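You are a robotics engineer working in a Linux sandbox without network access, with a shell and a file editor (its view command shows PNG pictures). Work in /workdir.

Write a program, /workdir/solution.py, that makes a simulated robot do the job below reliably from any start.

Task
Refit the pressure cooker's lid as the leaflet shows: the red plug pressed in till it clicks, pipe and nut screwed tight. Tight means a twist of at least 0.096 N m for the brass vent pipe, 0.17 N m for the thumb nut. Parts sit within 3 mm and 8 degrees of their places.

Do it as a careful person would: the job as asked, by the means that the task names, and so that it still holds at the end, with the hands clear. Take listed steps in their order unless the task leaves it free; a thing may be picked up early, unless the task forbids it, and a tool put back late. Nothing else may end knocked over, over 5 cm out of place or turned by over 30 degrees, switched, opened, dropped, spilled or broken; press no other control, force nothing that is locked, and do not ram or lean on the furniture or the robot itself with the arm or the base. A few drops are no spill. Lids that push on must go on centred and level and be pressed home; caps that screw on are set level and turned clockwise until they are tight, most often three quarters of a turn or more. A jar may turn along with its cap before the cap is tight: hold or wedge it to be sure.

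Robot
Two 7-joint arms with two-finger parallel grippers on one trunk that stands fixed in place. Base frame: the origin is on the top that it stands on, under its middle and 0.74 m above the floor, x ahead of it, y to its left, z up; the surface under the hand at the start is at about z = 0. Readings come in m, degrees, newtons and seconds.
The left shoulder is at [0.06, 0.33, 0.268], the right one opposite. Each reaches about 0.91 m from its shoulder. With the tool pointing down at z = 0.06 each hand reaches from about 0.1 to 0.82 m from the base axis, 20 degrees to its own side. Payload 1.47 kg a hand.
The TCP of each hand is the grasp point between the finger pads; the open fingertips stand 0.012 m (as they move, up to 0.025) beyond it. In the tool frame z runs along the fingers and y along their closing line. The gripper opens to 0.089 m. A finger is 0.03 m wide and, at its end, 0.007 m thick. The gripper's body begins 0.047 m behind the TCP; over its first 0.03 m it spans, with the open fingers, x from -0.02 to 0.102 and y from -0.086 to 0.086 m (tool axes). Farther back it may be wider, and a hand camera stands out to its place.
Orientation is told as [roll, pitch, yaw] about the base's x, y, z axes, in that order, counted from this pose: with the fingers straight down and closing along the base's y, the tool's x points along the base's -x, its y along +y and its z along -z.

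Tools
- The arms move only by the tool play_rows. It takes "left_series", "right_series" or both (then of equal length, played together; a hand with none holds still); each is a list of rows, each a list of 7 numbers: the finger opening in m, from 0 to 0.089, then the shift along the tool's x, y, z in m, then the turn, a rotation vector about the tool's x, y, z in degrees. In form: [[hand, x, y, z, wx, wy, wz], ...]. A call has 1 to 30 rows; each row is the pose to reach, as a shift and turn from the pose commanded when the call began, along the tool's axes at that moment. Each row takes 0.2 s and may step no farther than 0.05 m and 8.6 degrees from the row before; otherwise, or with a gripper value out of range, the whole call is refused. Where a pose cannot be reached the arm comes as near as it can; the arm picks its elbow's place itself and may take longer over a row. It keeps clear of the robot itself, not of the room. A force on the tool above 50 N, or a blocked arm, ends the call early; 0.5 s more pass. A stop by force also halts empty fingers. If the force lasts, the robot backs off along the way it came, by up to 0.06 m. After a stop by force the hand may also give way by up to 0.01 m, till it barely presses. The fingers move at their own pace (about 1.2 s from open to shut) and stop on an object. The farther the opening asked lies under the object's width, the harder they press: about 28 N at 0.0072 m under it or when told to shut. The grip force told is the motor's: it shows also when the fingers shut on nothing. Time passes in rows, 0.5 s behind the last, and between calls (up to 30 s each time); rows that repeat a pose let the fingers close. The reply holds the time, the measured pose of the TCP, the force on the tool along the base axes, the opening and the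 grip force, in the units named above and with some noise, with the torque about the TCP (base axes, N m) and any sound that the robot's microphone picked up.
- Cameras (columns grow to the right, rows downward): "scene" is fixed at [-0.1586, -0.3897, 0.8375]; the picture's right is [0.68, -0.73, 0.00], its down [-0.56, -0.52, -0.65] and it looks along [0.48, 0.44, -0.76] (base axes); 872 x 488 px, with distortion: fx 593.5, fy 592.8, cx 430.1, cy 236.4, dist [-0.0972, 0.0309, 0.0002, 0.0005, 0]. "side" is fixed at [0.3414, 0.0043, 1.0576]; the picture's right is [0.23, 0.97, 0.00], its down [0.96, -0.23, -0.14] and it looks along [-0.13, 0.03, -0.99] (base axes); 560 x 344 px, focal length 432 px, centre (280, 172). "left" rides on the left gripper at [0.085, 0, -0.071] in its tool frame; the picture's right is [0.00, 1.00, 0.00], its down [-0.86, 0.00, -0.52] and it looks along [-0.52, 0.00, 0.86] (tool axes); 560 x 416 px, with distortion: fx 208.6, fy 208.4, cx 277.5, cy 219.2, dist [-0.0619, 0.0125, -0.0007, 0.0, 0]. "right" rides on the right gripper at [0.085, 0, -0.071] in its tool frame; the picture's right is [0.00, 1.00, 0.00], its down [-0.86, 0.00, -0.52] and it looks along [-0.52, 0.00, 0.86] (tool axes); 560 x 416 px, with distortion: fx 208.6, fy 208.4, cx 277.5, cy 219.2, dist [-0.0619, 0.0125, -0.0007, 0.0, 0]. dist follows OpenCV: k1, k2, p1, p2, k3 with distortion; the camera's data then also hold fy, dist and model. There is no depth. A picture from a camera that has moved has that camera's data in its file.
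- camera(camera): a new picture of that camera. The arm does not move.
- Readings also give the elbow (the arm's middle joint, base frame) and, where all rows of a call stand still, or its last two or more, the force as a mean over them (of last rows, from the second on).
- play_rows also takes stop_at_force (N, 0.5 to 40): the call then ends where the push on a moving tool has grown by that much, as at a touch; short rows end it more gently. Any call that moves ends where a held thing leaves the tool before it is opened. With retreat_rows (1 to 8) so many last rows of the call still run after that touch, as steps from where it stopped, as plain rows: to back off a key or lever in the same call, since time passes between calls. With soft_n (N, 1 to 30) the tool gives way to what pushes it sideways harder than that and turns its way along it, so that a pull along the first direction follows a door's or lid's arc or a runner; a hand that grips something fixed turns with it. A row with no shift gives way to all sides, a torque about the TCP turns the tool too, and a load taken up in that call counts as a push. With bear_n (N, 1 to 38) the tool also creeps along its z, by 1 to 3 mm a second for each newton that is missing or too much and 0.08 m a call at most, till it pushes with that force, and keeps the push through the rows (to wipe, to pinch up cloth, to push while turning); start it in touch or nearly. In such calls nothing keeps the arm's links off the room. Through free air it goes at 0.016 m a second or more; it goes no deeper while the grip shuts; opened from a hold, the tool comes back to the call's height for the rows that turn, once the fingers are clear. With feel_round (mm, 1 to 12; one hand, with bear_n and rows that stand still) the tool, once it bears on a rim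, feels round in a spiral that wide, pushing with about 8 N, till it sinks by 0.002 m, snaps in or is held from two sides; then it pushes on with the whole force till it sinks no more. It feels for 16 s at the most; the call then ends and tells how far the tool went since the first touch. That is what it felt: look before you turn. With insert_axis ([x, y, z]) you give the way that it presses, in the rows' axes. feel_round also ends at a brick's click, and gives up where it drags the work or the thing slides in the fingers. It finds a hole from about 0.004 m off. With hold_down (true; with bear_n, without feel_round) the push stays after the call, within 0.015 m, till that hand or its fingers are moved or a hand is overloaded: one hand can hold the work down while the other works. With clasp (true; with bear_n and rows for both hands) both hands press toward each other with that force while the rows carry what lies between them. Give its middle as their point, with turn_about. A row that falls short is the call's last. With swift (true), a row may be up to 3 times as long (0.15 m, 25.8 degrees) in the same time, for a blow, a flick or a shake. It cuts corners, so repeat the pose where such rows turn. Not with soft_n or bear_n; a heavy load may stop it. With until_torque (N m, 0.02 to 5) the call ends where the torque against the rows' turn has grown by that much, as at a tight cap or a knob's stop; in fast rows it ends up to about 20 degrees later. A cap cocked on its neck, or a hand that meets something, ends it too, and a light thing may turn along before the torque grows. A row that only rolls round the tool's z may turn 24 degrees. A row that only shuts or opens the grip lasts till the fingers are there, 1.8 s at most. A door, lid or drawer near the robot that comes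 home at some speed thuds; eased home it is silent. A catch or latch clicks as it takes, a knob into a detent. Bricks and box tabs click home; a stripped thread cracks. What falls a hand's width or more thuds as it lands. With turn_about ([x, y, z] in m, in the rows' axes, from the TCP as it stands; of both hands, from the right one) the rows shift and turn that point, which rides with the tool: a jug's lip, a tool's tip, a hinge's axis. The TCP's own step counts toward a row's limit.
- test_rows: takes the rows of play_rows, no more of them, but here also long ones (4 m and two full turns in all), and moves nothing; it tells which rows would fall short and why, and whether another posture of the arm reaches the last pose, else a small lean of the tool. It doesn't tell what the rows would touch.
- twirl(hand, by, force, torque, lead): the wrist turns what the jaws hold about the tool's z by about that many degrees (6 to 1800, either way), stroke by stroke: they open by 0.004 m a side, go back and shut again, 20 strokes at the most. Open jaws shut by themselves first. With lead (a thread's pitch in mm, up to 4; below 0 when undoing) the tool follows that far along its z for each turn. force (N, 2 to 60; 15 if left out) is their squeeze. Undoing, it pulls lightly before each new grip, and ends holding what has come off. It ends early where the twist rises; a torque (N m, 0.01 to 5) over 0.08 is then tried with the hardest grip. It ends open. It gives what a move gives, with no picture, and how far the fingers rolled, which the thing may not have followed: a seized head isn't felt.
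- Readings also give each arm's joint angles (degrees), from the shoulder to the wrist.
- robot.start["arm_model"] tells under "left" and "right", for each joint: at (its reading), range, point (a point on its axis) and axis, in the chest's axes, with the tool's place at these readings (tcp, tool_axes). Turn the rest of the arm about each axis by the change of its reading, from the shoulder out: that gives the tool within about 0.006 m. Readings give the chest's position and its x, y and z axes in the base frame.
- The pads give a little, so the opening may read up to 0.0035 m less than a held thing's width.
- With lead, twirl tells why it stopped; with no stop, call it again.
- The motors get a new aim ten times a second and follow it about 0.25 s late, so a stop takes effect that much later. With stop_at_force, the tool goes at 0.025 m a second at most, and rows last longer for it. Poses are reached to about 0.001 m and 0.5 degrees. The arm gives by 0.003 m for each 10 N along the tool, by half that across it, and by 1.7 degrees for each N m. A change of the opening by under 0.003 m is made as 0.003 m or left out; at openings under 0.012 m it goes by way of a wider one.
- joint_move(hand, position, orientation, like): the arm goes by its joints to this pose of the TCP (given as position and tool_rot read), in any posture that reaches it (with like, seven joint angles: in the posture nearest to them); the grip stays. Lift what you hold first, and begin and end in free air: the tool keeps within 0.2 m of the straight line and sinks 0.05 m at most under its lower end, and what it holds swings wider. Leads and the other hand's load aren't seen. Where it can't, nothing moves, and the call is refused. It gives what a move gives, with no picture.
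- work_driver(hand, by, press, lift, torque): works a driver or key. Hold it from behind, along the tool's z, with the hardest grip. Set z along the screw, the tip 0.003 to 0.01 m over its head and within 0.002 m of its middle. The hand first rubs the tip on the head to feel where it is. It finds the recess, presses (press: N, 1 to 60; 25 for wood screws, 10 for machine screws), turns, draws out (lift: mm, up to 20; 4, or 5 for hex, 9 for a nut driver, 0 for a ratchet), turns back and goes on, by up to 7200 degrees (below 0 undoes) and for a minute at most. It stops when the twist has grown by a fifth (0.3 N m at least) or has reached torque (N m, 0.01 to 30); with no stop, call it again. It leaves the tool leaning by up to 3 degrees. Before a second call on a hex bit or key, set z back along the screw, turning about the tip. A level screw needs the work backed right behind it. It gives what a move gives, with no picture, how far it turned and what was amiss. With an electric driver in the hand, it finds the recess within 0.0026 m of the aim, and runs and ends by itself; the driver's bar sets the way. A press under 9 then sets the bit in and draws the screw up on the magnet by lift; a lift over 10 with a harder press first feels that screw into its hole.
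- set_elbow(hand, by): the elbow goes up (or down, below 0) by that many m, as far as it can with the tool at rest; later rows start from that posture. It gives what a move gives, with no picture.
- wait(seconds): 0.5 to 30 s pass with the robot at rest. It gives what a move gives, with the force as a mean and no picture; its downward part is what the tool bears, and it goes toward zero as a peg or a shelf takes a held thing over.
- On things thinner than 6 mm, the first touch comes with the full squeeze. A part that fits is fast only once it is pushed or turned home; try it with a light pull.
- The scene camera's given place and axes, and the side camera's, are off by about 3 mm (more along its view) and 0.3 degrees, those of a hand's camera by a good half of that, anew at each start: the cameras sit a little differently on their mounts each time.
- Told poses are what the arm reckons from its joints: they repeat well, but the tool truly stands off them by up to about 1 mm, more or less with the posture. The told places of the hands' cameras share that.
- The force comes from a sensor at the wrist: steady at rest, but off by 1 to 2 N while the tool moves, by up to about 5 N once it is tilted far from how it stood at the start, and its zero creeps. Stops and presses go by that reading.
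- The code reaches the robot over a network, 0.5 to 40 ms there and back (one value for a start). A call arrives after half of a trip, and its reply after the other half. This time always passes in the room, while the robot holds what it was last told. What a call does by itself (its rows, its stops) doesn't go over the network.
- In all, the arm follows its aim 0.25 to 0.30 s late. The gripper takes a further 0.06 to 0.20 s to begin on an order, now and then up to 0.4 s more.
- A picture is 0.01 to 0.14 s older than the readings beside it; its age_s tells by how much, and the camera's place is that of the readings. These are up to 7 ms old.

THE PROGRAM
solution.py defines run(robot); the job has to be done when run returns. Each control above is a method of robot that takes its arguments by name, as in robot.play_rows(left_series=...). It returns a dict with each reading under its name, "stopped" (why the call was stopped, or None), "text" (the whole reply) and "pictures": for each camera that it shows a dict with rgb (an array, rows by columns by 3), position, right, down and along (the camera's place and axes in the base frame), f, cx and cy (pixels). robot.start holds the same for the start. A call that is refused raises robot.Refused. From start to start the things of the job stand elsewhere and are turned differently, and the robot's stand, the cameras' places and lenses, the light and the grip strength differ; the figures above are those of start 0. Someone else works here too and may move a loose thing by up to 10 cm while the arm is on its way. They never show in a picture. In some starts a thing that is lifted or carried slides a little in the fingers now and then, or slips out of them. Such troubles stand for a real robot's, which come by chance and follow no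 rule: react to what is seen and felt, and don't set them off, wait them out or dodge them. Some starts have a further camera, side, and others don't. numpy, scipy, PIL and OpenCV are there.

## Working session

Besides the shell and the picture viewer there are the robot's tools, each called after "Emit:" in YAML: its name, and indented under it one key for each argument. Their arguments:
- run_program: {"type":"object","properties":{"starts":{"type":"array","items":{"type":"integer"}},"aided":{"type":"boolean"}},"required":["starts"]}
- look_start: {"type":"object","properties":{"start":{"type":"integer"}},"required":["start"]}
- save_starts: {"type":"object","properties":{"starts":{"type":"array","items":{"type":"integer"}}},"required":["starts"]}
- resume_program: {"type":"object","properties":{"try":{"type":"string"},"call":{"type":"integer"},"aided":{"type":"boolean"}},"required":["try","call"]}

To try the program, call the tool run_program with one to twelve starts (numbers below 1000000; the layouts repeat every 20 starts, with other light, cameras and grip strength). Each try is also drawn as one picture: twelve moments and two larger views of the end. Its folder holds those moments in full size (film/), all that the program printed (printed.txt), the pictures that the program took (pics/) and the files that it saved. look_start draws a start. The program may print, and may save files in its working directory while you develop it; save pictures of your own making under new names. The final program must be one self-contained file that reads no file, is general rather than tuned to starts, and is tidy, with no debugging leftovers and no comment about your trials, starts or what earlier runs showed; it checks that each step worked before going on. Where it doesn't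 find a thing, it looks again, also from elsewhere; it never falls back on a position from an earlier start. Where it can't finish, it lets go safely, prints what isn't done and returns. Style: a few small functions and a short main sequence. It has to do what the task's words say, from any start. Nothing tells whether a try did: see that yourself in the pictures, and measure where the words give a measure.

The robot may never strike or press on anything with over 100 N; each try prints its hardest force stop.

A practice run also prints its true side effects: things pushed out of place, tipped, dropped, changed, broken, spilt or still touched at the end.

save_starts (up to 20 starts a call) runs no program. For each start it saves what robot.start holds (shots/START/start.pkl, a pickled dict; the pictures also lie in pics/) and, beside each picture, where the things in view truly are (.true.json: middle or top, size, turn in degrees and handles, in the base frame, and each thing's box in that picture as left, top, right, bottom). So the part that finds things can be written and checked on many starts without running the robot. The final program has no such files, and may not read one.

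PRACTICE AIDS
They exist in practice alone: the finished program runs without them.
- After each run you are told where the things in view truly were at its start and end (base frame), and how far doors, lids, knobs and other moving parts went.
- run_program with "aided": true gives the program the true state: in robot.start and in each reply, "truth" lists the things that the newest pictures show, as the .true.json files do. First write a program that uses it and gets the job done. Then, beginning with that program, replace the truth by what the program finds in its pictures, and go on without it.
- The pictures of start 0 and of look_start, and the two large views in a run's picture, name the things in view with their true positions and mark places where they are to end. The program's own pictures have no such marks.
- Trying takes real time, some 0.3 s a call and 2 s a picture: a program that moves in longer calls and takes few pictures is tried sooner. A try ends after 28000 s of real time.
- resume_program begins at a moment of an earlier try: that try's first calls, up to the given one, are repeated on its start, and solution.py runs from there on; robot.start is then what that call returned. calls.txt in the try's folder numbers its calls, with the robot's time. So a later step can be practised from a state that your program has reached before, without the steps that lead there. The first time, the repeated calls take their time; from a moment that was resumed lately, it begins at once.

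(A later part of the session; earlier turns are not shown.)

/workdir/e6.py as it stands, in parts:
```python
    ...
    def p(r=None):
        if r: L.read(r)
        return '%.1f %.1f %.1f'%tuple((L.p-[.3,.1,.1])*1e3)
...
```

```bash
cd /workdir && cat kin.py && cat t4.py && cat t6.py && cat e6.py && cat mont.py truth.py mk.sh
```

```text
import numpy as np, pickle
from scipy.spatial.transform import Rotation as Rot
from base import rpy2R,R2rpy
def rot(axis,a):
    K=np.array([[0,-axis[2],axis[1]],[axis[2],0,-axis[0]],[-axis[1],axis[0],0]])
    return np.eye(3)+np.sin(a)*K+(1-np.cos(a))*K@K
class Kin:
    def __init__(s,start,name):
        m=start['arm_model'][name]; C=np.array(start['chest axes']).T; c=np.array(start['chest position'])
        s.at=np.array(m['at']); s.rng=np.array(m['range']); s.pt=np.array(m['point'])@C.T+c
        s.ax=np.array(m['axis'])@C.T; s.ax/=np.linalg.norm(s.ax,axis=1)[:,None]
        s.tcp=C@m['tcp']+c; s.R=C@np.array(m['tool_axes']).T
    def fk(s,q):
        R=np.eye(3); t=np.zeros(3); P=[];A=[]
        for p,a,d in zip(s.pt,s.ax,np.radians(q-s.at)):
            P.append(R@p+t); A.append(R@a); Q=rot(a,d); t=t+R@(p-Q@p); R=R@Q
        return R@s.tcp+t,R@s.R,np.array(P),np.array(A)
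    def step(s,q,p,R,n=3,bias=None):
        for _ in range(n):
            p0,R0,P,A=s.fk(q); J=np.r_[np.cross(A,p0-P).T,A.T]
            e=np.r_[p-p0,Rot.from_matrix(R@R0.T).as_rotvec()]
            dq=J.T@np.linalg.solve(J@J.T+1e-6*np.eye(6),e); q=q+np.degrees(dq)
        return q
    def line(s,q,p,R,n=40):
        p0,R0,_,_=s.fk(q); w=Rot.from_matrix(R0.T@R).as_rotvec()
        for k in range(1,n+1): q=s.step(q,p0+(p-p0)*k/n,R0@Rot.from_rotvec(w*k/n).as_matrix(),2)
        return q
if __name__=='__main__':
    np.set_printoptions(precision=1,suppress=True)
    st=pickle.load(open('shots/0/start.pkl','rb'))
    K=Kin(st,'left'); q=K.at.copy()
    for yaw in (0,45,90,180):
        q=K.line(q,np.array([0.33,0.08,0.16]),rpy2R([0,0,yaw])); print(q)
    print('''obs [  74.8  -16.8  -31.2  143.7  -11.1   51.3 -128.4] [ 67.3 -15.7 -23.9 143.8  -8.1  50.9 -85.7] [ 62.8 -15.3 -19.6 143.8  -6.5  50.9 -42.1] [ 52.1 -14.6  -9.2 144.   -2.9  50.4  44.9]''')
    K=Kin(st,'right'); q=K.at.copy()
    q=K.line(q,np.array([0.3,-0.42,0.3]),rpy2R([0,0,0])); print(q,'obs [51.4, -69.6, -38.7, 138.4, -36.8, 102.9, -153.7]')
    for n in ('left','right'):
        K=Kin(st,n); p,R,P,A=K.fk(np.zeros(7)); np.set_printoptions(precision=4); print(p,R,P,A,sep='\n')
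from vis import *
from mont import mont
import pickle
np.set_printoptions(precision=2,suppress=True,linewidth=170)
def lid():
    x0,x1,hw,pz=.0345,.088,.0135,.03
    return np.concatenate([circle(0,0,.012,.09,90),circle(0,0,.0265,.074,90),circle(0,0,.036,.011,24),circle(-.036,-.03,.036,.011,24),circle(-.036,.03,.036,.008,24),
      line((x0,-hw,pz),(x1,-hw,pz),20),line((x0,hw,pz),(x1,hw,pz),20),line((x0,-hw,pz),(x0,hw,pz),10),line((x1,-hw,pz),(x1,hw,pz),10)])
E0=lid()
init={0:(.2227,-.0683,116),5:(.3388,.0805,83),9:(.285,.0555,-90),16:(.2663,-.0175,-101)}
cal={}
for s in init:
  F=[x for x in sorted(glob.glob(f'runs/007_start{s}/pics/*.png')) if '000_' not in x]
  for h in ('left','right'):
   for sel in ([0,1,2,3,4,5],[1,2,3],[1,2],[2,3]):
    pics=[load(f) for f in F if h in f]; pics=[pics[k] for k in sel]; imgs=[edge_img(p['rgb']) for p in pics]
    def model(x):
        E=E0@Rz(x[2]).T+[x[0],x[1],0]
        return [Cam(p,x[3:9]).proj(E) for p in pics]
    x=np.r_[init[s][:2],np.radians(init[s][2]),np.zeros(6)]
    x,_,_=fit_edges(imgs,model,x,(8,5,3,2,1.5,1.2),prior=lambda x:x[6:9]*100)
    c0=Cam(pics[0]); c1=Cam(pics[0],x[3:]); q=np.array([0,.04,.115]); 
    tool=np.array([[0,1,0],[-.8557,0,-.5174],[-.5174,0,.8557]]).T
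    print(s,h,len(sel),x[:2]*1e3,np.degrees(x[2]).round(2),x[3:6]*1e3,np.degrees(x[6:9]),'at grasp',tool@(x[3:6]+np.cross(x[6:],q))*1e3)
    cal.setdefault((s,h),x)
pickle.dump(cal,open('cal.pkl','wb'))
f=[x for x in sorted(glob.glob('runs/005_start0/pics/*.png')) if '000_' not in x]
def side(file,c,W=0.024,H=0.038,S=11000):
    cam=Cam(load(file),cal[0,'left' if 'left' in file else 'right'][3:]); c=np.array([*c,0]); d=c-cam.p; d[2]=0; d/=np.linalg.norm(d); u=np.cross(d,[0,0,1])
    a,z=np.meshgrid(np.arange(-W,W,1/S),np.arange(H,-0.008,-1/S))
    uv=cam.proj(c+a[...,None]*u+z[...,None]*[0,0,1]).astype(np.float32)
    im=cv2.remap(cam.rgb[:,:,::-1],uv[...,0],uv[...,1],cv2.INTER_CUBIC); im=cv2.convertScaleAbs(im,alpha=1.5)
    for k in range(0,40,5):
        for j in range(-20,21,5): cv2.circle(im,(int((j*1e-3+W)*S),int((H-k*1e-3)*S)),2 if k and j else 3,(0,255,0),-1)
    return im
mont([side(f[8],(.236,.083)),side(f[9],(.385,.144)),side(f[10],(.385,.229)),side(f[0],(.287,-.224))],'v/a.png',4)
from vis import *
from mont import mont
import pickle
np.set_printoptions(precision=2,suppress=True,linewidth=170)
cal=pickle.load(open('cal.pkl','rb'))
def cyl(c,axis,r,z0,z1,eye,top=True,bottom=True,sides=True):
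    e=eye-c; h=e@axis; s=e-h*axis; d=np.linalg.norm(s); s/=d; u=np.cross(axis,s)
    if h<(z0+z1)/2: z0,z1=z1,z0
    lim=np.arccos(min(r/d,.99))
    pt=lambda a,z:c+r*(np.cos(a)[:,None]*s+np.sin(a)[:,None]*u)+np.outer(z+0*a,axis)
    o=[]
    if top: a=np.arange(32)*np.pi/16; o.append(np.stack([pt(a,z1),pt(a+.01,z1)],1))
    if bottom: a=np.linspace(-lim,lim,12); o.append(np.stack([pt(a,z0),pt(a+.01,z0)],1))
    if sides: z=np.tile(np.linspace(z0,z1,7)[1:-1],2); a=np.repeat([-lim,lim],5); o.append(np.stack([pt(a,z),pt(a,z+1e-4)],1))
    return np.concatenate(o)
Z=np.array([0,0,1.])
out=[]
def do(name,files,x0,fn):
    pics=[load('runs/'+f+'.png') for f in files]; cams=[Cam(p,cal[0,'left' if 'left' in f else 'right'][3:]) for p,f in zip(pics,files)]
    model=lambda x:[c.proj(fn(x,c.p)) for c in cams]
    x,T,r=fit_edges([edge_img(p['rgb']) for p in pics],model,np.array(x0)*1e-3,(8,5,3,2,1.5,1.2))
    print(name,x*1e3,[np.median(abs(a)).round(2) for a in r])
    for c,U in list(zip(cams,model(x)))[:2]:
        u=U[:,0]; m=(u.max(0)+u.min(0))/2; W=np.ptp(u,axis=0).max()*.75; S=190/W
        M=np.array([[S,0,190-m[0]*S],[0,S,190-m[1]*S]]); im=cv2.warpAffine(c.rgb[:,:,::-1],M,(380,380),flags=cv2.INTER_CUBIC); im=cv2.convertScaleAbs(im,alpha=1.4)
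        for v in u@M[:,:2].T+M[:,2]: cv2.circle(im,tuple((v*16).astype(int)),16,(0,255,0),-1,cv2.LINE_AA,4)
        out.append(im)
a='004_start0/pics/';b='005_start0/pics/'
C=lambda x:np.array([x[0],x[1],0])
do('plug',[b+'045_left',a+'018_left',a+'013_left',a+'037_left'],[236,82,9,8,18,5,0],lambda x,e:np.r_[cyl(C(x),Z,x[2],x[3],x[4],e),cyl(C(x),Z,x[5],x[6],x[3],e,top=False,sides=False)])
do('pin',[b+'050_left',a+'023_left',a+'027_left',b+'055_left'],[384,143,6.5,9,21,3,0],lambda x,e:np.r_[cyl(C(x),Z,x[2],x[3],x[4],e),cyl(C(x),Z,x[5],x[6],x[3],e,top=False)])
do('weight',[b+'055_left',a+'027_left',a+'023_left',b+'059_left'],[385,228,14.5,13,27,10,32],lambda x,e:np.r_[cyl(C(x),Z,x[2],x[3],x[4],e),cyl(C(x),Z,x[5],0,x[6],e,bottom=False,sides=False)])
do('nut',[b+'004_right',b+'009_right'],[287,-223,12.3,14,4],lambda x,e:np.r_[cyl(C(x),Z,x[2],0,x[3],e),cyl(C(x),Z,x[4],0,x[3],e,bottom=False,sides=False)])
def pipe(x,e):
    ax=np.array([np.cos(x[2]*100),np.sin(x[2]*100),0]); c=np.array([x[0],x[1],x[3]])
    return np.r_[cyl(c,ax,.0095,-x[4],x[4],e),cyl(c,ax,x[5],x[4],x[6],e,bottom=False)]
do('pipe',[a+'032_left',a+'037_left'],[275,383.5,np.radians(-157)*10,9.5,5,3,23],pipe)
mont(out,'v/a.png',5)
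# handle ortho
c=Cam(load('runs/'+b+'019_right.png'),cal[0,'right'][3:]); S=9000
u,v=np.meshgrid(np.arange(-.1,.1,1/S),np.arange(-.03,.03,1/S)); P=np.stack([u,-v,0*u+.016],-1)@Rz(np.radians(101)).T+[.407,-.167,0]
uv=c.proj(P).astype(np.float32); im=cv2.convertScaleAbs(cv2.remap(c.rgb[:,:,::-1],uv[...,0],uv[...,1],cv2.INTER_CUBIC),alpha=1.8)
for i in range(-90,91,10):
    for j in range(-20,21,10): cv2.circle(im,(int((i*1e-3+.1)*S),int((j*1e-3+.03)*S)),2 if i and j else 3,(0,255,0),-1)
cv2.imwrite('v/b.png',im)
def run(robot):
    L=Arm(robot,'left')
    L.go([.3,.1,.2,90,0]); L.go([.3,.1,.1,90,0])
    def p(r=None):
        if r: L.read(r)
        return '%.1f %.1f %.1f'%tuple((L.p-[.3,.1,.1])*1e3)
    print('rest',[p(robot.wait(seconds=.5)) for k in range(8)])
    print('still',[p(L.play([[L.gap,0,0,0,0,0,0]])) for k in range(6)])
    print('steps .2 in +y',[p(L.play([[L.gap,-.0002,0,0,0,0,0]])) for k in range(10)])
    print('steps .2 in -y',[p(L.play([[L.gap,.0002,0,0,0,0,0]])) for k in range(10)])
    for st in (.02,.004,.001):
      for k in range(3):
        n=int(.02/st)
        L.play([[L.gap,0,0,-st*(i+1),0,0,0] for i in range(n)]); a=p()
        L.play([[L.gap,0,0,st*(i+1),0,0,0] for i in range(n)]); print(st,a,'|',p(),'|',p(robot.wait(seconds=1)),'|',p(robot.wait(seconds=2)))
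    for k in range(4):
        L.play([[L.gap,0,0,-.02,0,0,0]]);  L.play([[L.gap,0,0,.02,0,0,0]]*8); print('hold',p())
    for k in range(4):
        L.play([[L.gap,0,0,-.02,0,0,0]]);  L.play([[L.gap,0,0,.02,0,0,0]],stop_at_force=5); print('saf',p(),L.r['time'])
import sys,cv2,numpy as np
def mont(files,out,cols=2,scale=1.0,label=True):
    ims=[cv2.imread(f) if isinstance(f,str) else f for f in files]
    ims=[cv2.resize(i,None,fx=scale,fy=scale,interpolation=cv2.INTER_AREA if scale<1 else cv2.INTER_CUBIC) for i in ims]
    h=max(i.shape[0] for i in ims); w=max(i.shape[1] for i in ims)
    rows=(len(ims)+cols-1)//cols
    M=np.zeros((rows*h,cols*w,3),np.uint8)
    for k,i in enumerate(ims):
        if label and isinstance(files[k],str): cv2.putText(i,files[k][-34:],(3,12),0,0.4,(0,255,255),1)
        M[k//cols*h:k//cols*h+i.shape[0],k%cols*w:k%cols*w+i.shape[1]]=i
    cv2.imwrite(out,M)
if __name__=='__main__':
    mont(sys.argv[4:],sys.argv[1],int(sys.argv[2]),float(sys.argv[3]))
import json,glob,pickle,numpy as np
SHORT={'small cooker lid':'lid','yellow pressure pin':'pin','valve weight':'weight','black lid handle':'handle','red safety plug':'plug','brass vent pipe':'pipe','thumb nut':'nut','leaflet':'leaflet','valve board':'board'}
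def truth(s):
    T={}
    for f in glob.glob(f'/workdir/shots/{s%20}/pics/*.true.json'):
        for t in json.load(open(f))['things']: T[SHORT[t['name']]]=t
    return T
def start(s): return pickle.load(open(f'/workdir/shots/{s}/start.pkl','rb'))
#!/bin/bash
cat "$@" > solution.py
```

View /workdir/start0/pics/000_scene.png

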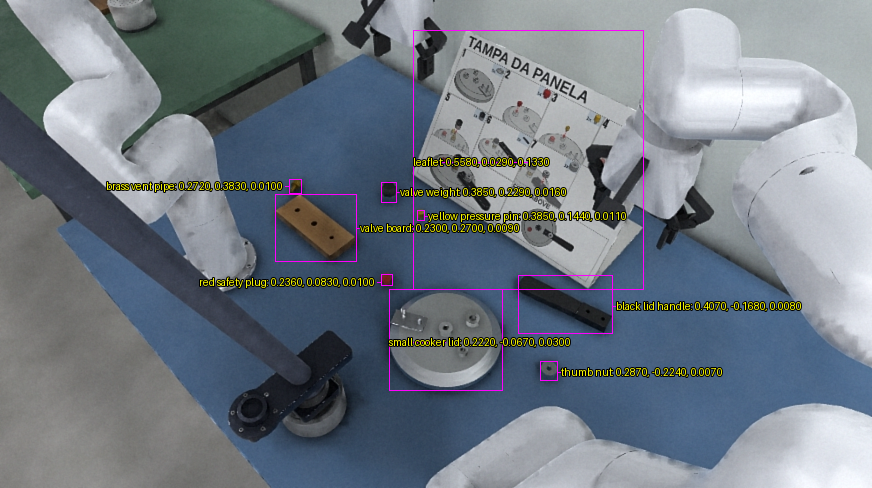

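```bash
cd /workdir && cat e5.py && ls runs && cat runs/008_start0/printed.txt | head -60 && cat runs/008_start0/calls.txt | head -80
```

```text
def run(robot):
    L=Arm(robot,'left'); Rr=Arm(robot,'right')
    Rr.go([0.3,-0.42,0.28,-30,0])
    lid=lambda x,y:np.array([.2212,-.06797,0])+x*dirv(116.13)+y*dirv(206.13)
    for name,xy,zg,w,tgt,yaw in (('plug',(.2346,.0816),.0345,.018,lid(-.036,-.03),90),('pin',(.3838,.1431),.0365,.013,lid(-.036,.03),45)):
        L.go([*xy,.12,yaw,0],gap=.04); L.show('above')
        for k in range(3): L.go([*xy,zg,yaw,0],hold=1); L.show('at')
        L.cam()
        L.grip(w-.004); L.show('grip'); tr(L.cam(),name)
        L.up(.12); L.show('up'); tr(L.cam(),name)
        L.go([*tgt[:2],.12,yaw,0]); L.fine(np.array([*tgt[:2],zg+.036+.003,yaw,0])); L.show('hover'); tr(L.cam(),name)
        for dz in (.001,-.001,-.003,-.005,-.007,-.009,-.011,-.013,-.015,-.017):
            L.play([[L.gap,0,0,.002,0,0,0]]*3); L.show('push %g'%dz)
            if L.F[2]>(30 if name=='plug' else 5): break
        tr(L.cam(),name)
        L.grip(w+.01); L.show('open'); L.up(.1); tr(L.cam(),name)
002_start1
003_start0
004_start0
005_start0
006_start0
007_start0
007_start16
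007_start5
007_start9
008_start0
009_start0
above t 5.5 [234.4  81.8 119.9] [0.1, -0.2, 90.4] F [-0.3  0.2  0.1] M [-0.02 -0.04 -0.01] gap 0.0402 0.1 {}
at t 6.8 [234.8  81.6  34.6] [-0.2, 0.2, 89.8] F [ 0.1 -0.3 -0.1] M [0.04 0.01 0.  ] gap 0.0402 0.0 {}
at t 7.8 [234.9  81.4  34.8] [0.1, -0.1, 89.8] F [-0.1 -0.2  0.1] M [ 0.03 -0.01  0.  ] gap 0.0402 0.1 {}
at t 8.7 [234.9  81.5  34.7] [0.1, -0.2, 89.8] F [ 0.  -0.2  0. ] M [ 0.03 -0.01  0.  ] gap 0.0402 0.0 {}
grip t 10.4 [234.1  81.7  34.4] [-0.1, 0.1, 89.8] F [-0.1  0.   0. ] M [ 0.   -0.01 -0.01] gap 0.0175 10.5 {}
   truth {'name': 'red safety plug', 'centre': [0.234, 0.083, 0.01], 'yaw': 119.0, 'tilt': 1, 'foot_top_z': [0.0, 0.02]}
up t 11.6 [234.   81.9 119.9] [-0.1, 0.1, 89.9] F [-0.4 -0.1  0.2] M [ 0.02 -0.07 -0.01] gap 0.0175 10.3 {}
   truth {'name': 'red safety plug', 'centre': [0.234, 0.083, 0.096], 'yaw': 119.0, 'tilt': 1, 'foot_top_z': [0.086, 0.105]}
hover t 16.4 [264.1 -86.9  73.7] [0.0, -0.1, 89.9] F [-0.2  0.1 -0.4] M [-0.01 -0.04  0.  ] gap 0.0179 11.5 {}
   truth {'name': 'red safety plug', 'centre': [0.264, -0.086, 0.049], 'yaw': 119.0, 'tilt': 1, 'foot_top_z': [0.04, 0.059]}
push 0.001 t 17.6 [264.  -86.8  71.5] [0.0, -0.1, 89.9] F [-0.1 -0.2  0. ] M [ 0.04 -0.02  0.  ] gap 0.0179 11.2 {}
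push -0.001 t 18.7 [264.2 -87.2  69.3] [0.0, -0.1, 89.9] F [-0.2  0.   0.1] M [ 0.01 -0.04 -0.01] gap 0.0179 11.5 {}
push -0.003 t 19.8 [264.2 -87.3  68.3] [0.0, -0.1, 89.9] F [0.  0.4 0.4] M [-0.01 -0.03  0.  ] gap 0.0179 11.2 {}
push -0.005 t 21.0 [264.5 -87.5  66.4] [0.0, -0.1, 89.9] F [ 0.6 -0.2 -0.2] M [ 0.01 -0.06  0.  ] gap 0.0179 11.7 {}
push -0.007 t 22.1 [264.3 -87.3  63.7] [0.0, -0.1, 89.9] F [ 0.2 -0.3  0.1] M [ 0.03 -0.01  0.  ] gap 0.0179 11.0 {}
push -0.009 t 23.3 [264.4 -87.6  63.4] [0.0, -0.1, 89.9] F [-0.1  0.1  2.8] M [ 0.04 -0.01  0.  ] gap 0.0179 10.8 {}
push -0.011 t 24.4 [264.6 -87.8  63.3] [0.0, -0.1, 89.9] F [-1.   2.3  7.2] M [ 0.1  -0.02  0.01] gap 0.0179 11.3 {}
push -0.013 t 25.5 [264.6 -87.7  63.2] [-0.1, 0.0, 89.9] F [-1.1  3.1 10.5] M [0.12 0.01 0.  ] gap 0.0179 11.4 {}
push -0.015 t 26.7 [264.7 -88.   62.5] [0.0, 0.0, 89.9] F [-1.7  4.2 13.6] M [0.15 0.05 0.  ] gap 0.0175 11.1 {}
push -0.017 t 27.8 [264.7 -88.4  61.3] [0.0, 0.0, 89.9] F [-2.4  5.6 16.3] M [0.19 0.07 0.01] gap 0.0175 11.2 {}
   truth {'name': 'red safety plug', 'centre': [0.265, -0.087, 0.039], 'yaw': 121.0, 'tilt': 0, 'foot_top_z': [0.029, 0.048]}
open t 29.2 [264.4 -88.   61.2] [0.1, -0.1, 89.9] F [0.  0.  0.2] M [ 0.   -0.01  0.  ] gap 0.0281 0.2 {}
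   truth {'name': 'red safety plug', 'centre': [0.264, -0.086, 0.039], 'yaw': 121.0, 'tilt': 0, 'foot_top_z': [0.029, 0.048]}
above t 32.7 [383.9 142.  121.4] [0.0, -0.1, 44.8] F [-0.2 -0.1 -0.3] M [ 0.02 -0.04  0.  ] gap 0.0402 0.1 {}
at t 34.2 [383.6 143.1  36.2] [0.2, 0.0, 45.3] F [-0.1  0.2 -0.2] M [-0.04 -0.02  0.  ] gap 0.0402 0.0 {}
at t 35.9 [383.5 143.2  37.1] [0.2, 0.0, 44.9] F [-0.2  0.1  0.1] M [-0.01 -0.04  0.01] gap 0.0402 0.1 {}
at t 36.9 [383.9 144.2  36. ] [-0.3, 0.0, 44.9] F [-0.1  0.1 -0.3] M [ 0.   -0.02  0.  ] gap 0.0402 0.1 {}
grip t 38.7 [383.9 144.2  35.9] [-0.3, 0.0, 44.9] F [-0.3  0.1 -0.2] M [-0.01 -0.04 -0.01] gap 0.0133 15.1 {}
   truth {'name': 'yellow pressure pin', 'centre': [0.384, 0.144, 0.011], 'yaw': 44.0, 'tilt': 2, 'foot_top_z': [0.0, 0.021]}
up t 39.9 [384.1 143.6 120.9] [-0.1, -0.1, 44.8] F [-0.2 -0.2  0. ] M [ 0.02 -0.02 -0.02] gap 0.0129 15.7 {}
   truth {'name': 'yellow pressure pin', 'centre': [0.384, 0.144, 0.096], 'yaw': 34.0, 'tilt': 1, 'foot_top_z': [0.085, 0.107]}
hover t 45.1 [ 209.8 -114.    75.4] [0.1, -0.4, 45.3] F [-0.1  0.   0. ] M [ 0.   -0.01 -0.01] gap 0.0129 15.4 {}
   truth {'name': 'yellow pressure pin', 'centre': [0.21, -0.114, 0.05], 'yaw': 34.0, 'tilt': 1, 'foot_top_z': [0.04, 0.061]}
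push 0.001 t 46.3 [ 209.4 -114.2   73.1] [0.1, -0.4, 45.3] F [-0.3  0.1  0.1] M [-0.01 -0.04  0.01] gap 0.0129 15.3 {}
push -0.001 t 47.4 [ 209.4 -114.1   71.3] [0.1, -0.4, 45.3] F [ 0.   0.1 -0.2] M [-0.02 -0.01 -0.01] gap 0.0129 15.7 {}
push -0.003 t 48.6 [ 209.8 -114.2   70.5] [0.1, -0.4, 45.3] F [-0.1  1.1  2.7] M [ 0.05 -0.01  0.  ] gap 0.0129 15.4 {}
push -0.005 t 49.7 [ 209.9 -114.2   70.4] [0.2, -0.4, 45.3] F [-1.2  3.3  6.5] M [ 0.1  -0.01  0.  ] gap 0.0129 15.8 {}
   truth {'name': 'yellow pressure pin', 'centre': [0.21, -0.113, 0.045], 'yaw': 34.0, 'tilt': 1, 'foot_top_z': [0.035, 0.056]}
open t 51.3 [ 209.8 -113.9   70.1] [0.2, -0.4, 45.3] F [-0.3  0.   0.1] M [ 0.   -0.04 -0.01] gap 0.023 0.1 {}
   truth {'name': 'yellow pressure pin', 'centre': [0.211, -0.112, 0.038], 'yaw': 35.0, 'tilt': 0, 'foot_top_z': [0.027, 0.048]}
1 2.6 s play_rows
2 5.5 s play_rows
3 6.8 s play_rows
4 7.8 s play_rows
5 8.7 s play_rows
6 8.8 s camera
7 10.4 s play_rows
8 10.4 s camera
9 11.6 s play_rows
10 11.6 s camera
11 13.3 s play_rows
12 14.5 s play_rows
13 15.4 s play_rows
14 16.4 s play_rows
15 16.4 s camera
16 17.6 s play_rows
17 18.7 s play_rows
18 19.8 s play_rows
19 21.0 s play_rows
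20 22.1 s play_rows
21 23.3 s play_rows
22 24.4 s play_rows
23 25.5 s play_rows
24 26.7 s play_rows
25 27.8 s play_rows
26 27.9 s camera
27 29.2 s play_rows
28 30.0 s play_rows
29 30.0 s camera
30 32.7 s play_rows
31 34.2 s play_rows
32 35.9 s play_rows
33 36.9 s play_rows
34 36.9 s camera
35 38.7 s play_rows
36 38.8 s camera
37 39.9 s play_rows
38 39.9 s camera
39 42.1 s play_rows
40 43.2 s play_rows
41 44.2 s play_rows
42 45.1 s play_rows
43 45.1 s camera
44 46.3 s play_rows
45 47.4 s play_rows
46 48.6 s play_rows
47 49.7 s play_rows
48 49.7 s camera
49 51.3 s play_rows
50 52.0 s play_rows
51 52.1 s camera
```

```bash
cd /workdir && cat > b3.py <<'EOF'
import numpy as np, cv2, pickle, time
from scipy.spatial.transform import Rotation as Rot
np.set_printoptions(suppress=True,precision=4,linewidth=160)
R0=np.diag([-1.,1.,-1.])
def rpy2R(r): return Rot.from_euler('xyz',r,degrees=True).as_matrix()@R0
def PR(pose): return rpy2R([0,pose[4],pose[3]])
def dirv(a): return np.array([np.cos(np.radians(a)),np.sin(np.radians(a)),0])
class Arm:
    def __init__(s,robot,name,yaw=0):
        s.robot=robot; s.name=name; s.pose=np.array([0,0,0,yaw,0.]); s.read(robot.start); s.gap=min(0.089,s.width)
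    def read(s,r,expect=None,gain=.35):
        s.r=r; n=s.name
        s.p=np.array(r[n+'_position'],float); rpy=r[n+'_tool_rot']; s.R=rpy2R(rpy); s.width=r[n+'_finger_gap']
        s.pose=np.r_[s.p,s.pose[3]+(rpy[2]-s.pose[3]+180)%360-180,rpy[1]]
        s.F=np.array(r[n+'_wrist_force']); s.M=np.array(r[n+'_moment']); s.q=np.array(r[n+'_joint angles'])
        if expect is None or np.linalg.norm(expect[0]-s.p)>.004 and np.linalg.norm(s.F)<3: s.ap,s.aR=s.p,s.R
        else:
            if np.linalg.norm(s.F)>2: gain=0
            s.ap=expect[0]+gain*(s.p-expect[0]); s.aR=expect[1]@Rot.from_rotvec(gain*Rot.from_matrix(expect[1].T@s.R).as_rotvec()).as_matrix()
        return r
    def show(s,tag=''):
        r=s.r; n=s.name
        extra={k:v for k,v in r.items() if v is not None and not (k.startswith(('left_','right_','chest')) or 'joints allow' in k or k in('text','truth','pictures','time'))}
        print(tag,'t',r['time'],(s.p*1e3).round(1),r[n+'_tool_rot'],'F',s.F,'M',s.M,'gap',s.width,r[n+'_gripper_force'],extra or '')
    def play(s,rows,**kw):
        r=s.robot.play_rows(**{s.name+'_series':[[float(x) for x in r] for r in rows]},**kw); s.gap=rows[-1][0]
        e=None if r['stopped'] or 'bear_n' in kw or 'soft_n' in kw else (s.ap+s.aR@rows[-1][1:4],s.aR@Rot.from_rotvec(rows[-1][4:],degrees=True).as_matrix())
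        return s.read(r,e)
    def go(s,pose,gap=None,step=0.04,hold=0,**kw):
        pose=np.array(pose,float); gap=s.gap if gap is None else gap
        while True:
            d=pose-s.pose; n=int(max(1,np.ceil(np.linalg.norm(d[:3])/step),np.ceil(np.hypot(d[3],d[4])/7.5)))
            P=[s.pose+d*k/n for k in range(1,min(n,20)+1)]
            rows=[[gap,*(s.aR.T@(p[:3]-s.ap)),*Rot.from_matrix(s.aR.T@PR(p)).as_rotvec(degrees=True)] for p in P]
            s.pose[3]=P[-1][3]
            r=s.play(rows+[rows[-1]]*hold,**kw)
            if n<=20 or r['stopped']: return r
    def fine(s,pose,n=3,**kw):
        for k in range(n):
            s.go(pose,hold=1,**kw)
            if np.linalg.norm(s.p[:2]-pose[:2])<.0003: break
    def grip(s,gap): return s.play([[gap,0,0,0,0,0,0]])
    def still(s,n=2,**kw): return s.play([[s.gap,0,0,0,0,0,0]]*n,**kw)
    def up(s,z): return s.go(np.r_[s.pose[:2],z,s.pose[3:]])
    def cam(s): return s.robot.camera(camera=s.name)
def tr(r,*names):
    for t in r.get('truth',[]):
        if any(n in t['name'] for n in names): print('   truth',{k:v for k,v in t.items() if k not in('size','box')})
EOF
cat > e7.py <<'EOF'
def run(robot):
    L=Arm(robot,'left'); Rr=Arm(robot,'right')
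    Rr.go([0.3,-0.42,0.28,-30,0])
    lid=lambda x,y:np.array([.2212,-.06797,0])+x*dirv(116.13)+y*dirv(206.13)
    for name,xy,zg,w,tgt,yaw in (('plug',(.2346,.0816),.0345,.018,lid(-.036,-.03),90),('pin',(.3838,.1431),.0365,.013,lid(-.036,.03),45)):
        L.go([*xy,.12,yaw,0],gap=.04); L.fine(np.array([*xy,zg,yaw,0])); L.show('at')
        L.grip(w-.004); L.show('grip')
        L.up(.12)
        off=np.array([.001,.0012]) 
        L.go([*tgt[:2],.12,yaw,0]); L.fine(np.array([*(tgt[:2]+off),zg+.036+.002,yaw,0])); L.show('hover'); tr(L.cam(),name)
        r=L.still(2,bear_n=8,feel_round=4); L.show('feel'); print(r['text'][-500:]); tr(L.cam(),name,'lid')
        L.grip(w+.01); L.show('open'); L.up(.1); tr(L.cam(),name)
        if name=='plug':
            L.grip(0); L.go([*tgt[:2],.078,yaw,0]); L.show('over')
            L.play([[0,0,0,.003*k,0,0,0] for k in range(1,5)],stop_at_force=4); L.show('touch')
            for f in (10,20,30,38):
                L.still(8,bear_n=f); L.show('bear %d'%f); tr(L.cam(),name)
            L.up(.12)
    # pipe
    k=np.array([.275,.3835,.0093]); nz=dirv(-154.4)
    for yaw,p0,p1 in ((25.6,50,-40),(25.6,-35,55),(205.6,50,-40),(205.6,-35,55)):
        R=rpy2R([0,p0,yaw]); R1=rpy2R([0,p1,yaw]); print(yaw,p0,p1,'nozzle ->',R1@R.T@nz, 'tool z',R[:,2])
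EOF
./mk.sh b3.py e7.py
```

```text
(no output)
```

Emit:
run_program:
  starts: [0]
  aided: true

```text
start 0: the program ran to its end; ended at 66 s after 41 calls; force stops 0; side effects: none; picture: runs/010_start0/film.png
truly, at the start (base frame, m): small cooker lid middle [0.222, -0.067, 0.03], turned 116.0 degrees; yellow pressure pin middle [0.385, 0.144, 0.011], turned 44.0 degrees; valve weight middle [0.385, 0.229, 0.016], turned -109.0 degrees; black lid handle middle [0.407, -0.168, 0.008], turned 101.0 degrees; red safety plug middle [0.236, 0.083, 0.01], turned 117.0 degrees; brass vent pipe middle [0.272, 0.383, 0.01], turned -157.0 degrees; thumb nut middle [0.287, -0.224, 0.007], turned 157.0 degrees; leaflet middle [0.558, 0.029, 0.133], turned -90.0 degrees; valve board middle [0.23, 0.27, 0.009], turned -90.0 degrees
truly, at the end (base frame, m): small cooker lid middle [0.224, -0.066, 0.03], turned 116.0 degrees; yellow pressure pin middle [0.212, -0.112, 0.038], turned 44.0 degrees; valve weight middle [0.385, 0.229, 0.016], turned -109.0 degrees; black lid handle middle [0.407, -0.168, 0.008], turned 101.0 degrees; red safety plug middle [0.266, -0.086, 0.038], turned 120.0 degrees; brass vent pipe middle [0.272, 0.383, 0.01], turned -157.0 degrees; thumb nut middle [0.287, -0.224, 0.007], turned 157.0 degrees; leaflet middle [0.558, 0.029, 0.133], turned -90.0 degrees; valve board middle [0.23, 0.27, 0.009], turned -90.0 degrees
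  71.6] [-0.4, 0.1, 89.7] F [-7.4 12.3 38.4] M [0.4  0.16 0.04] gap 0.0 22.0 
   truth {'name': 'red safety plug', 'centre': [0.267, -0.088, 0.038], 'yaw': 120.0, 'tilt': 0, 'foot_top_z': [0.028, 0.047]}
at t 52.8 [383.  143.6  36.1] [0.2, 0.2, 45.1] F [-0.3 -0.2  0.2] M [ 0.02 -0.04  0.01] gap 0.0402 0.1 
grip t 54.9 [383.9 144.2  36.5] [0.2, 0.2, 45.1] F [ 0.  -0.1  0. ] M [0.02 0.   0.01] gap 0.0133 15.8 
hover t 61.3 [ 211.4 -111.9   74.6] [-0.1, -0.2, 45.1] F [-0.2  0.   0. ] M [ 0.   -0.04  0.  ] gap 0.0133 14.9 
   truth {'name': 'yellow pressure pin', 'centre': [0.213, -0.111, 0.049], 'yaw': 44.0, 'tilt': 4, 'foot_top_z': [0.038, 0.06]}
feel t 64.4 [ 211.1 -113.4   62.8] [-0.1, 0.0, 45.1] F [-0.2  0.2  0.5] M [ 0.02 -0.03  0.  ] gap 0.0129 14.7 {'stopped': 'stopped in row 2 (left hand): it sank and bears again, or is held from two sides; the commanded pose is now the measured one', 'the left tool went since the first touch': [-0.0001, 0.0003, -0.0091], 'stopped in row 2 (left hand)': 'it sank and bears again, or is held from two sides; the commanded pose is now the measured one'}
 0.0889
right_gripper_force: 0.1
right_joint angles: [43.6, -65.4, -38.6, 142.3, -34.9, 96.0, -128.8]
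right_elbow: [-0.0978, -0.526, 0.427]
left joints allow a turn about the tool's z of: [120.0, -270.0]
the left tool went since the first touch: [-0.0001, 0.0003, -0.0091]
chest position: [0.0, -0.0001, 0.2679]
chest axes: [[1.0, 0.0, 0.0], [0.0, 1.0, 0.0], [0.0, 0.0, 1.0]]
stopped in row 2 (left hand): it sank and bears again, or is held from two sides; the commanded pose is now the measured one
   truth {'name': 'small cooker lid', 'centre': [0.224, -0.066, 0.03], 'yaw': 116.0, 'tilt': 0, 'foot_top_z': [0.0, 0.06]}
   truth {'name': 'yellow pressure pin', 'centre': [0.212, -0.112, 0.038], 'yaw': 43.0, 'tilt': 0, 'foot_top_z': [0.027, 0.048]}
   truth {'name': 'black lid handle', 'centre': [0.407, -0.168, 0.008], 'yaw': 101.0, 'tilt': 0, 'foot_top_z': [0.0, 0.016]}
open t 65.5 [ 211.1 -113.5   62.7] [-0.1, 0.0, 45.1] F [-0.1  0.  -0.1] M [ 0.   -0.02  0.  ] gap 0.0226 0.1 
   truth {'name': 'yellow pressure pin', 'centre': [0.212, -0.112, 0.038], 'yaw': 44.0, 'tilt': 0, 'foot_top_z': [0.027, 0.048]}
25.6 50 -40 nozzle -> [-0.  0. -1.] tool z [-0.6908 -0.331  -0.6428]
25.6 -35 55 nozzle -> [-0.  0.  1.] tool z [ 0.5173  0.2478 -0.8192]
205.6 50 -40 nozzle -> [-0.  0.  1.] tool z [ 0.6908  0.331  -0.6428]
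205.6 -35 55 nozzle -> [-0.  0. -1.] tool z [-0.5173 -0.2478 -0.8192]
```

```bash
cd /workdir && cut -c1-420 runs/010_start0/printed.txt | head -48; tail -5 runs/010_start0/calls.txt
```

```text
at t 7.0 [234.6  81.5  34.5] [0.1, 0.1, 90.0] F [-0.2 -0.2  0. ] M [ 0.04 -0.03  0.  ] gap 0.0402 0.0 
grip t 8.7 [234.6  81.6  34.4] [0.1, 0.1, 90.0] F [-0.2 -0.2  0.2] M [ 0.03 -0.04  0.  ] gap 0.0175 10.8 
hover t 12.7 [264.9 -85.7  72.7] [0.1, 0.1, 90.0] F [0.  0.  0.3] M [0.01 0.   0.  ] gap 0.0179 11.4 
   truth {'name': 'red safety plug', 'centre': [0.265, -0.084, 0.048], 'yaw': 118.0, 'tilt': 2, 'foot_top_z': [0.038, 0.058]}
feel t 30.6 [264.8 -85.5  62.6] [-0.5, 0.4, 90.4] F [ 0.6 -0.2  6.6] M [-0.02  0.02 -0.01] gap 0.0179 11.5 {'the left tool went since the first touch': [-0.0003, 0.0002, -0.0006]}
_wrist_force: [0.0, 0.2, -0.3]
right_mean force: [0.11, 0.02, -0.26]
right_moment: [-0.03, 0.0, 0.0]
right_finger_gap: 0.0889
right_gripper_force: 0.0
right_joint angles: [43.6, -65.4, -38.6, 142.3, -34.9, 96.0, -128.8]
right_elbow: [-0.0978, -0.526, 0.427]
left joints allow a turn about the tool's z of: [190.0, -210.0]
the left tool went since the first touch: [-0.0003, 0.0002, -0.0006]
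chest position: [0.0, -0.0001, 0.2679]
chest axes: [[1.0, 0.0, 0.0001], [0.0, 1.0, 0.0], [-0.0001, 0.0, 1.0]]
   truth {'name': 'small cooker lid', 'centre': [0.222, -0.066, 0.03], 'yaw': 117.0, 'tilt': 0, 'foot_top_z': [0.0, 0.06]}
   truth {'name': 'black lid handle', 'centre': [0.407, -0.168, 0.008], 'yaw': 101.0, 'tilt': 0, 'foot_top_z': [0.0, 0.016]}
   truth {'name': 'red safety plug', 'centre': [0.265, -0.084, 0.039], 'yaw': 120.0, 'tilt': 0, 'foot_top_z': [0.029, 0.048]}
open t 32.2 [264.8 -85.4  62.6] [-0.5, 0.4, 90.4] F [-0.1  0.2  0.1] M [-0.02 -0.02 -0.01] gap 0.0281 0.1 
   truth {'name': 'red safety plug', 'centre': [0.265, -0.084, 0.039], 'yaw': 120.0, 'tilt': 0, 'foot_top_z': [0.029, 0.048]}
over t 35.1 [263.5 -87.6  78.4] [-0.2, -0.3, 89.7] F [-0.1  0.   0.1] M [ 0.01 -0.01 -0.01] gap 0.0 22.0 
touch t 36.4 [263.3 -87.4  72.9] [-0.2, -0.3, 89.7] F [-0.2  0.1  0.5] M [ 0.   -0.01 -0.02] gap 0.0 22.2 {'stopped': "stopped in row 4 (left hand): the force on the tool changed by as much as was asked; the commanded pose now lies on the row's line, as far along as the tool got", 'stopped in row 4 (left hand)': "the force on the tool changed by as much as was asked; the commanded pose now lies on the row's line, as 
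bear 10 t 38.5 [263.8 -88.6  72.6] [-0.2, -0.2, 89.7] F [-2.3  2.6  9.9] M [0.1  0.08 0.  ] gap 0.0 21.6 
   truth {'name': 'red safety plug', 'centre': [0.266, -0.086, 0.039], 'yaw': 119.0, 'tilt': 0, 'foot_top_z': [0.029, 0.048]}
bear 20 t 40.7 [264.7 -89.7  72.6] [-0.3, -0.2, 89.7] F [-4.2  6.5 21.2] M [0.32 0.08 0.02] gap 0.0 22.3 
   truth {'name': 'red safety plug', 'centre': [0.267, -0.087, 0.039], 'yaw': 119.0, 'tilt': 1, 'foot_top_z': [0.029, 0.048]}
bear 30 t 42.9 [265.3 -91.3  71.7] [-0.5, 0.1, 89.7] F [-4.3  9.  29.8] M [0.33 0.11 0.  ] gap 0.0 21.6 {'heard': 'snap'}
   truth {'name': 'red safety plug', 'centre': [0.267, -0.088, 0.038], 'yaw': 120.0, 'tilt': 0, 'foot_top_z': [0.028, 0.047]}
bear 38 t 45.1 [265.4 -91.3  71.6] [-0.4, 0.1, 89.7] F [-7.4 12.3 38.4] M [0.4  0.16 0.04] gap 0.0 22.0 
   truth {'name': 'red safety plug', 'centre': [0.267, -0.088, 0.038], 'yaw': 120.0, 'tilt': 0, 'foot_top_z': [0.028, 0.047]}
at t 52.8 [383.  143.6  36.1] [0.2, 0.2, 45.1] F [-0.3 -0.2  0.2] M [ 0.02 -0.04  0.01] gap 0.0402 0.1 
grip t 54.9 [383.9 144.2  36.5] [0.2, 0.2, 45.1] F [ 0.  -0.1  0. ] M [0.02 0.   0.01] gap 0.0133 15.8 
hover t 61.3 [ 211.4 -111.9   74.6] [-0.1, -0.2, 45.1] F [-0.2  0.   0. ] M [ 0.   -0.04  0.  ] gap 0.0133 14.9 
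   truth {'name': 'yellow pressure pin', 'centre': [0.213, -0.111, 0.049], 'yaw': 44.0, 'tilt': 4, 'foot_top_z': [0.038, 0.06]}
feel t 64.4 [ 211.1 -113.4   62.8] [-0.1, 0.0, 45.1] F [-0.2  0.2  0.5] M [ 0.02 -0.03  0.  ] gap 0.0129 14.7 {'stopped': 'stopped in row 2 (left hand): it sank and bears again, or is held from two sides; the commanded pose is now the measured one', 'the left tool went since the first touch': [-0.0001, 0.0003, -0.0091], 'stopped in row 2 (left hand)': 'it sank and bears again, or is held from two sides; the commanded
 0.0889
right_gripper_force: 0.1
right_joint angles: [43.6, -65.4, -38.6, 142.3, -34.9, 96.0, -128.8]
right_elbow: [-0.0978, -0.526, 0.427]
left joints allow a turn about the tool's z of: [120.0, -270.0]
the left tool went since the first touch: [-0.0001, 0.0003, -0.0091]
chest position: [0.0, -0.0001, 0.2679]
chest axes: [[1.0, 0.0, 0.0], [0.0, 1.0, 0.0], [0.0, 0.0, 1.0]]
stopped in row 2 (left hand): it sank and bears again, or is held from two sides; the commanded pose is now the measured one
   truth {'name': 'small cooker lid', 'centre': [0.224, -0.066, 0.03], 'yaw': 116.0, 'tilt': 0, 'foot_top_z': [0.0, 0.06]}
   truth {'name': 'yellow pressure pin', 'centre': [0.212, -0.112, 0.038], 'yaw': 43.0, 'tilt': 0, 'foot_top_z': [0.027, 0.048]}
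   truth {'name': 'black lid handle', 'centre': [0.407, -0.168, 0.008], 'yaw': 101.0, 'tilt': 0, 'foot_top_z': [0.0, 0.016]}
37 64.4 s play_rows
38 64.4 s camera
39 65.5 s play_rows
40 66.3 s play_rows
41 66.3 s camera
```

```bash
cd /workdir
cat > e8.py <<'EOF'
def run(robot):
    L=Arm(robot,'left',45)
    k=np.array([.275,.3835]); yaw=205.6
    L.go([.3,.1,.14,120,0],gap=.04); L.go([*k,.12,yaw,0]); L.fine(np.array([*k,.028,yaw,0])); L.show('at')
    L.grip(.0186-.005); L.show('grip'); L.up(.12); tr(L.cam(),'pipe')
    k=np.array([.34,.10]); yaw=146
    L.go([*k,.12,yaw,0]); L.go([*k,.032,yaw,0]); L.go([*k,.024,yaw,0],stop_at_force=2,step=.003); L.show('down'); L.grip(.035); L.up(.1); tr(L.cam(),'pipe')
    t=k+.030*dirv(yaw)[:2]
    L.go([*t,.1,yaw,50],gap=.025); L.show('tilted'); tr(L.cam(),'pipe'); L.fine(np.array([*t,.0293,yaw,50])); L.show('at'); L.cam()
    L.grip(0); L.show('grip'); tr(L.cam(),'pipe'); L.up(.1); tr(L.cam(),'pipe')
    yaw=100; t=k-.020*dirv(yaw)[:2]
    L.go([*t,.1,yaw,-40]); L.show('turned'); tr(L.cam(),'pipe'); L.go([*t,.05,yaw,-40]); robot.camera(camera='scene')
    L.go([*t,.040,yaw,-40],stop_at_force=2,step=.003); L.show('down'); tr(L.cam(),'pipe')
    L.grip(.03); L.show('open'); tr(L.cam(),'pipe'); L.up(.11); L.go([*k,.1,yaw,0]); tr(L.cam(),'pipe')
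EOF
./mk.sh b3.py e8.py
```

```text
(no output)
```

Emit:
resume_program:
  try: "010_start0"
  call: 41
  aided: true

```text
start 0: the program ran to its end; ended at 103 s after 34 calls; force stops 0; side effects: none; picture: runs/011_start0/film.png
truly, at the start (base frame, m): small cooker lid middle [0.222, -0.067, 0.03], turned 116.0 degrees; yellow pressure pin middle [0.385, 0.144, 0.011], turned 44.0 degrees; valve weight middle [0.385, 0.229, 0.016], turned -109.0 degrees; black lid handle middle [0.407, -0.168, 0.008], turned 101.0 degrees; red safety plug middle [0.236, 0.083, 0.01], turned 117.0 degrees; brass vent pipe middle [0.272, 0.383, 0.01], turned -157.0 degrees; thumb nut middle [0.287, -0.224, 0.007], turned 157.0 degrees; leaflet middle [0.558, 0.029, 0.133], turned -90.0 degrees; valve board middle [0.23, 0.27, 0.009], turned -90.0 degrees
truly, at the end (base frame, m): small cooker lid middle [0.224, -0.066, 0.03], turned 116.0 degrees; yellow pressure pin middle [0.212, -0.112, 0.038], turned 44.0 degrees; valve weight middle [0.385, 0.229, 0.016], turned -109.0 degrees; black lid handle middle [0.407, -0.168, 0.008], turned 101.0 degrees; red safety plug middle [0.266, -0.086, 0.038], turned 120.0 degrees; brass vent pipe middle [0.341, 0.101, 0.019], turned -72.0 degrees; thumb nut middle [0.287, -0.224, 0.007], turned 157.0 degrees; leaflet middle [0.558, 0.029, 0.133], turned -90.0 degrees; valve board middle [0.23, 0.27, 0.009], turned -90.0 degrees
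383, 0.101], 'yaw': 113.0, 'tilt': 90, 'foot_top_z': [0.092, 0.111]}
down t 83.2 [340.2 100.4  28.4] [-0.1, -0.1, 146.3] F [-0.6  0.3  0.2] M [-0.03 -0.08  0.  ] gap 0.0191 16.0 {'stopped': "stopped in row 3 (left hand): the force on the tool changed by as much as was asked; the commanded pose now lies on the row's line, as far along as the tool got", 'stopped in row 3 (left hand)': "the force on the tool changed by as much as was asked; the commanded pose now lies on the row's line, as far along as the tool got"}
   truth {'name': 'brass vent pipe', 'centre': [0.338, 0.104, 0.009], 'yaw': 55.0, 'tilt': 90, 'foot_top_z': [-0.002, 0.021]}
tilted t 88.7 [315.5 116.7  99.6] [0.0, 50.1, 145.6] F [-0.5  0.1  0.1] M [ 0.01 -0.05  0.04] gap 0.025 0.1 
   truth {'name': 'brass vent pipe', 'centre': [0.338, 0.104, 0.009], 'yaw': 55.0, 'tilt': 90, 'foot_top_z': [-0.002, 0.021]}
at t 90.8 [315.  117.   29.5] [0.0, 49.9, 146.1] F [-0.5  0.2  0.3] M [ 0.02 -0.04  0.02] gap 0.025 0.1 
grip t 92.2 [314.9 117.   29.5] [0.0, 49.9, 146.1] F [-0.5  0.2  0.1] M [ 0.01 -0.04  0.03] gap 0.007 27.5 
   truth {'name': 'brass vent pipe', 'centre': [0.338, 0.103, 0.009], 'yaw': 60.0, 'tilt': 90, 'foot_top_z': [-0.001, 0.02]}
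   truth {'name': 'brass vent pipe', 'centre': [0.338, 0.103, 0.08], 'yaw': 60.0, 'tilt': 90, 'foot_top_z': [0.069, 0.091]}
turned t 97.2 [343.6  80.   99.3] [0.0, -40.2, 100.1] F [-0.6 -0.1 -0.6] M [ 0.02 -0.09 -0.07] gap 0.007 27.6 
   truth {'name': 'brass vent pipe', 'centre': [0.341, 0.1, 0.073], 'yaw': -71.0, 'tilt': 3, 'foot_top_z': [0.054, 0.092]}
down t 99.5 [343.3  80.5  45.1] [0.0, -40.0, 99.6] F [-0.5  0.   0. ] M [-0.02 -0.08 -0.06] gap 0.0066 27.8 {'stopped': "stopped in row 4 (left hand): the force on the tool changed by as much as was asked; the commanded pose now lies on the row's line, as far along as the tool got", 'stopped in row 4 (left hand)': "the force on the tool changed by as much as was asked; the commanded pose now lies on the row's line, as far along as the tool got"}
   truth {'name': 'brass vent pipe', 'centre': [0.34, 0.1, 0.019], 'yaw': -72.0, 'tilt': 1, 'foot_top_z': [0.0, 0.037]}
open t 100.7 [343.3  80.5  45.1] [0.0, -40.0, 99.6] F [-0.5 -0.1 -0.2] M [ 0.01 -0.07 -0.06] gap 0.03 0.1 
   truth {'name': 'brass vent pipe', 'centre': [0.341, 0.101, 0.019], 'yaw': -72.0, 'tilt': 0, 'foot_top_z': [0.0, 0.037]}
   truth {'name': 'brass vent pipe', 'centre': [0.341, 0.101, 0.019], 'yaw': -72.0, 'tilt': 0, 'foot_top_z': [0.0, 0.037]}
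```

```bash
cd /workdir && ls runs/011_start0/pics/*.png && head -5 runs/011_start0/printed.txt | cut -c1-200 && python3 mont.py v/a.png 3 0.9 $(ls runs/011_start0/pics/*left.png | grep -v 000_ | sed -n '1p;3p;5p;6p;7p;10p')
```

```text
runs/011_start0/pics/051_left.png
runs/011_start0/pics/061_left.png
runs/011_start0/pics/068_left.png
runs/011_start0/pics/071_left.png
runs/011_start0/pics/074_left.png
runs/011_start0/pics/076_left.png
runs/011_start0/pics/078_left.png
runs/011_start0/pics/081_left.png
runs/011_start0/pics/083_scene.png
runs/011_start0/pics/085_left.png
runs/011_start0/pics/087_left.png
runs/011_start0/pics/091_left.png
at t 75.4 [275.1 383.   28.8] [0.0, 0.1, -154.5] F [-0.3  0.1 -0.1] M [-0.01 -0.05  0.  ] gap 0.0402 0.0 
grip t 77.2 [274.8 384.2  28.3] [0.0, 0.1, -154.4] F [-0.6  0.1  0. ] M [-0.03 -0.09  0.  ] gap 0.0191 15.5 
   truth {'name': 'brass vent pipe', 'centre': [0.272, 0.383, 0.101], 'yaw': 113.0, 'tilt': 90, 'foot_top_z': [0.092, 0.111]}
down t 83.2 [340.2 100.4  28.4] [-0.1, -0.1, 146.3] F [-0.6  0.3  0.2] M [-0.03 -0.08  0.  ] gap 0.0191 16.0 {'stopped': "stopped in row 3 (left hand): the force on the tool changed by as much as was 
   truth {'name': 'brass vent pipe', 'centre': [0.338, 0.104, 0.009], 'yaw': 55.0, 'tilt': 90, 'foot_top_z': [-0.002, 0.021]}
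```

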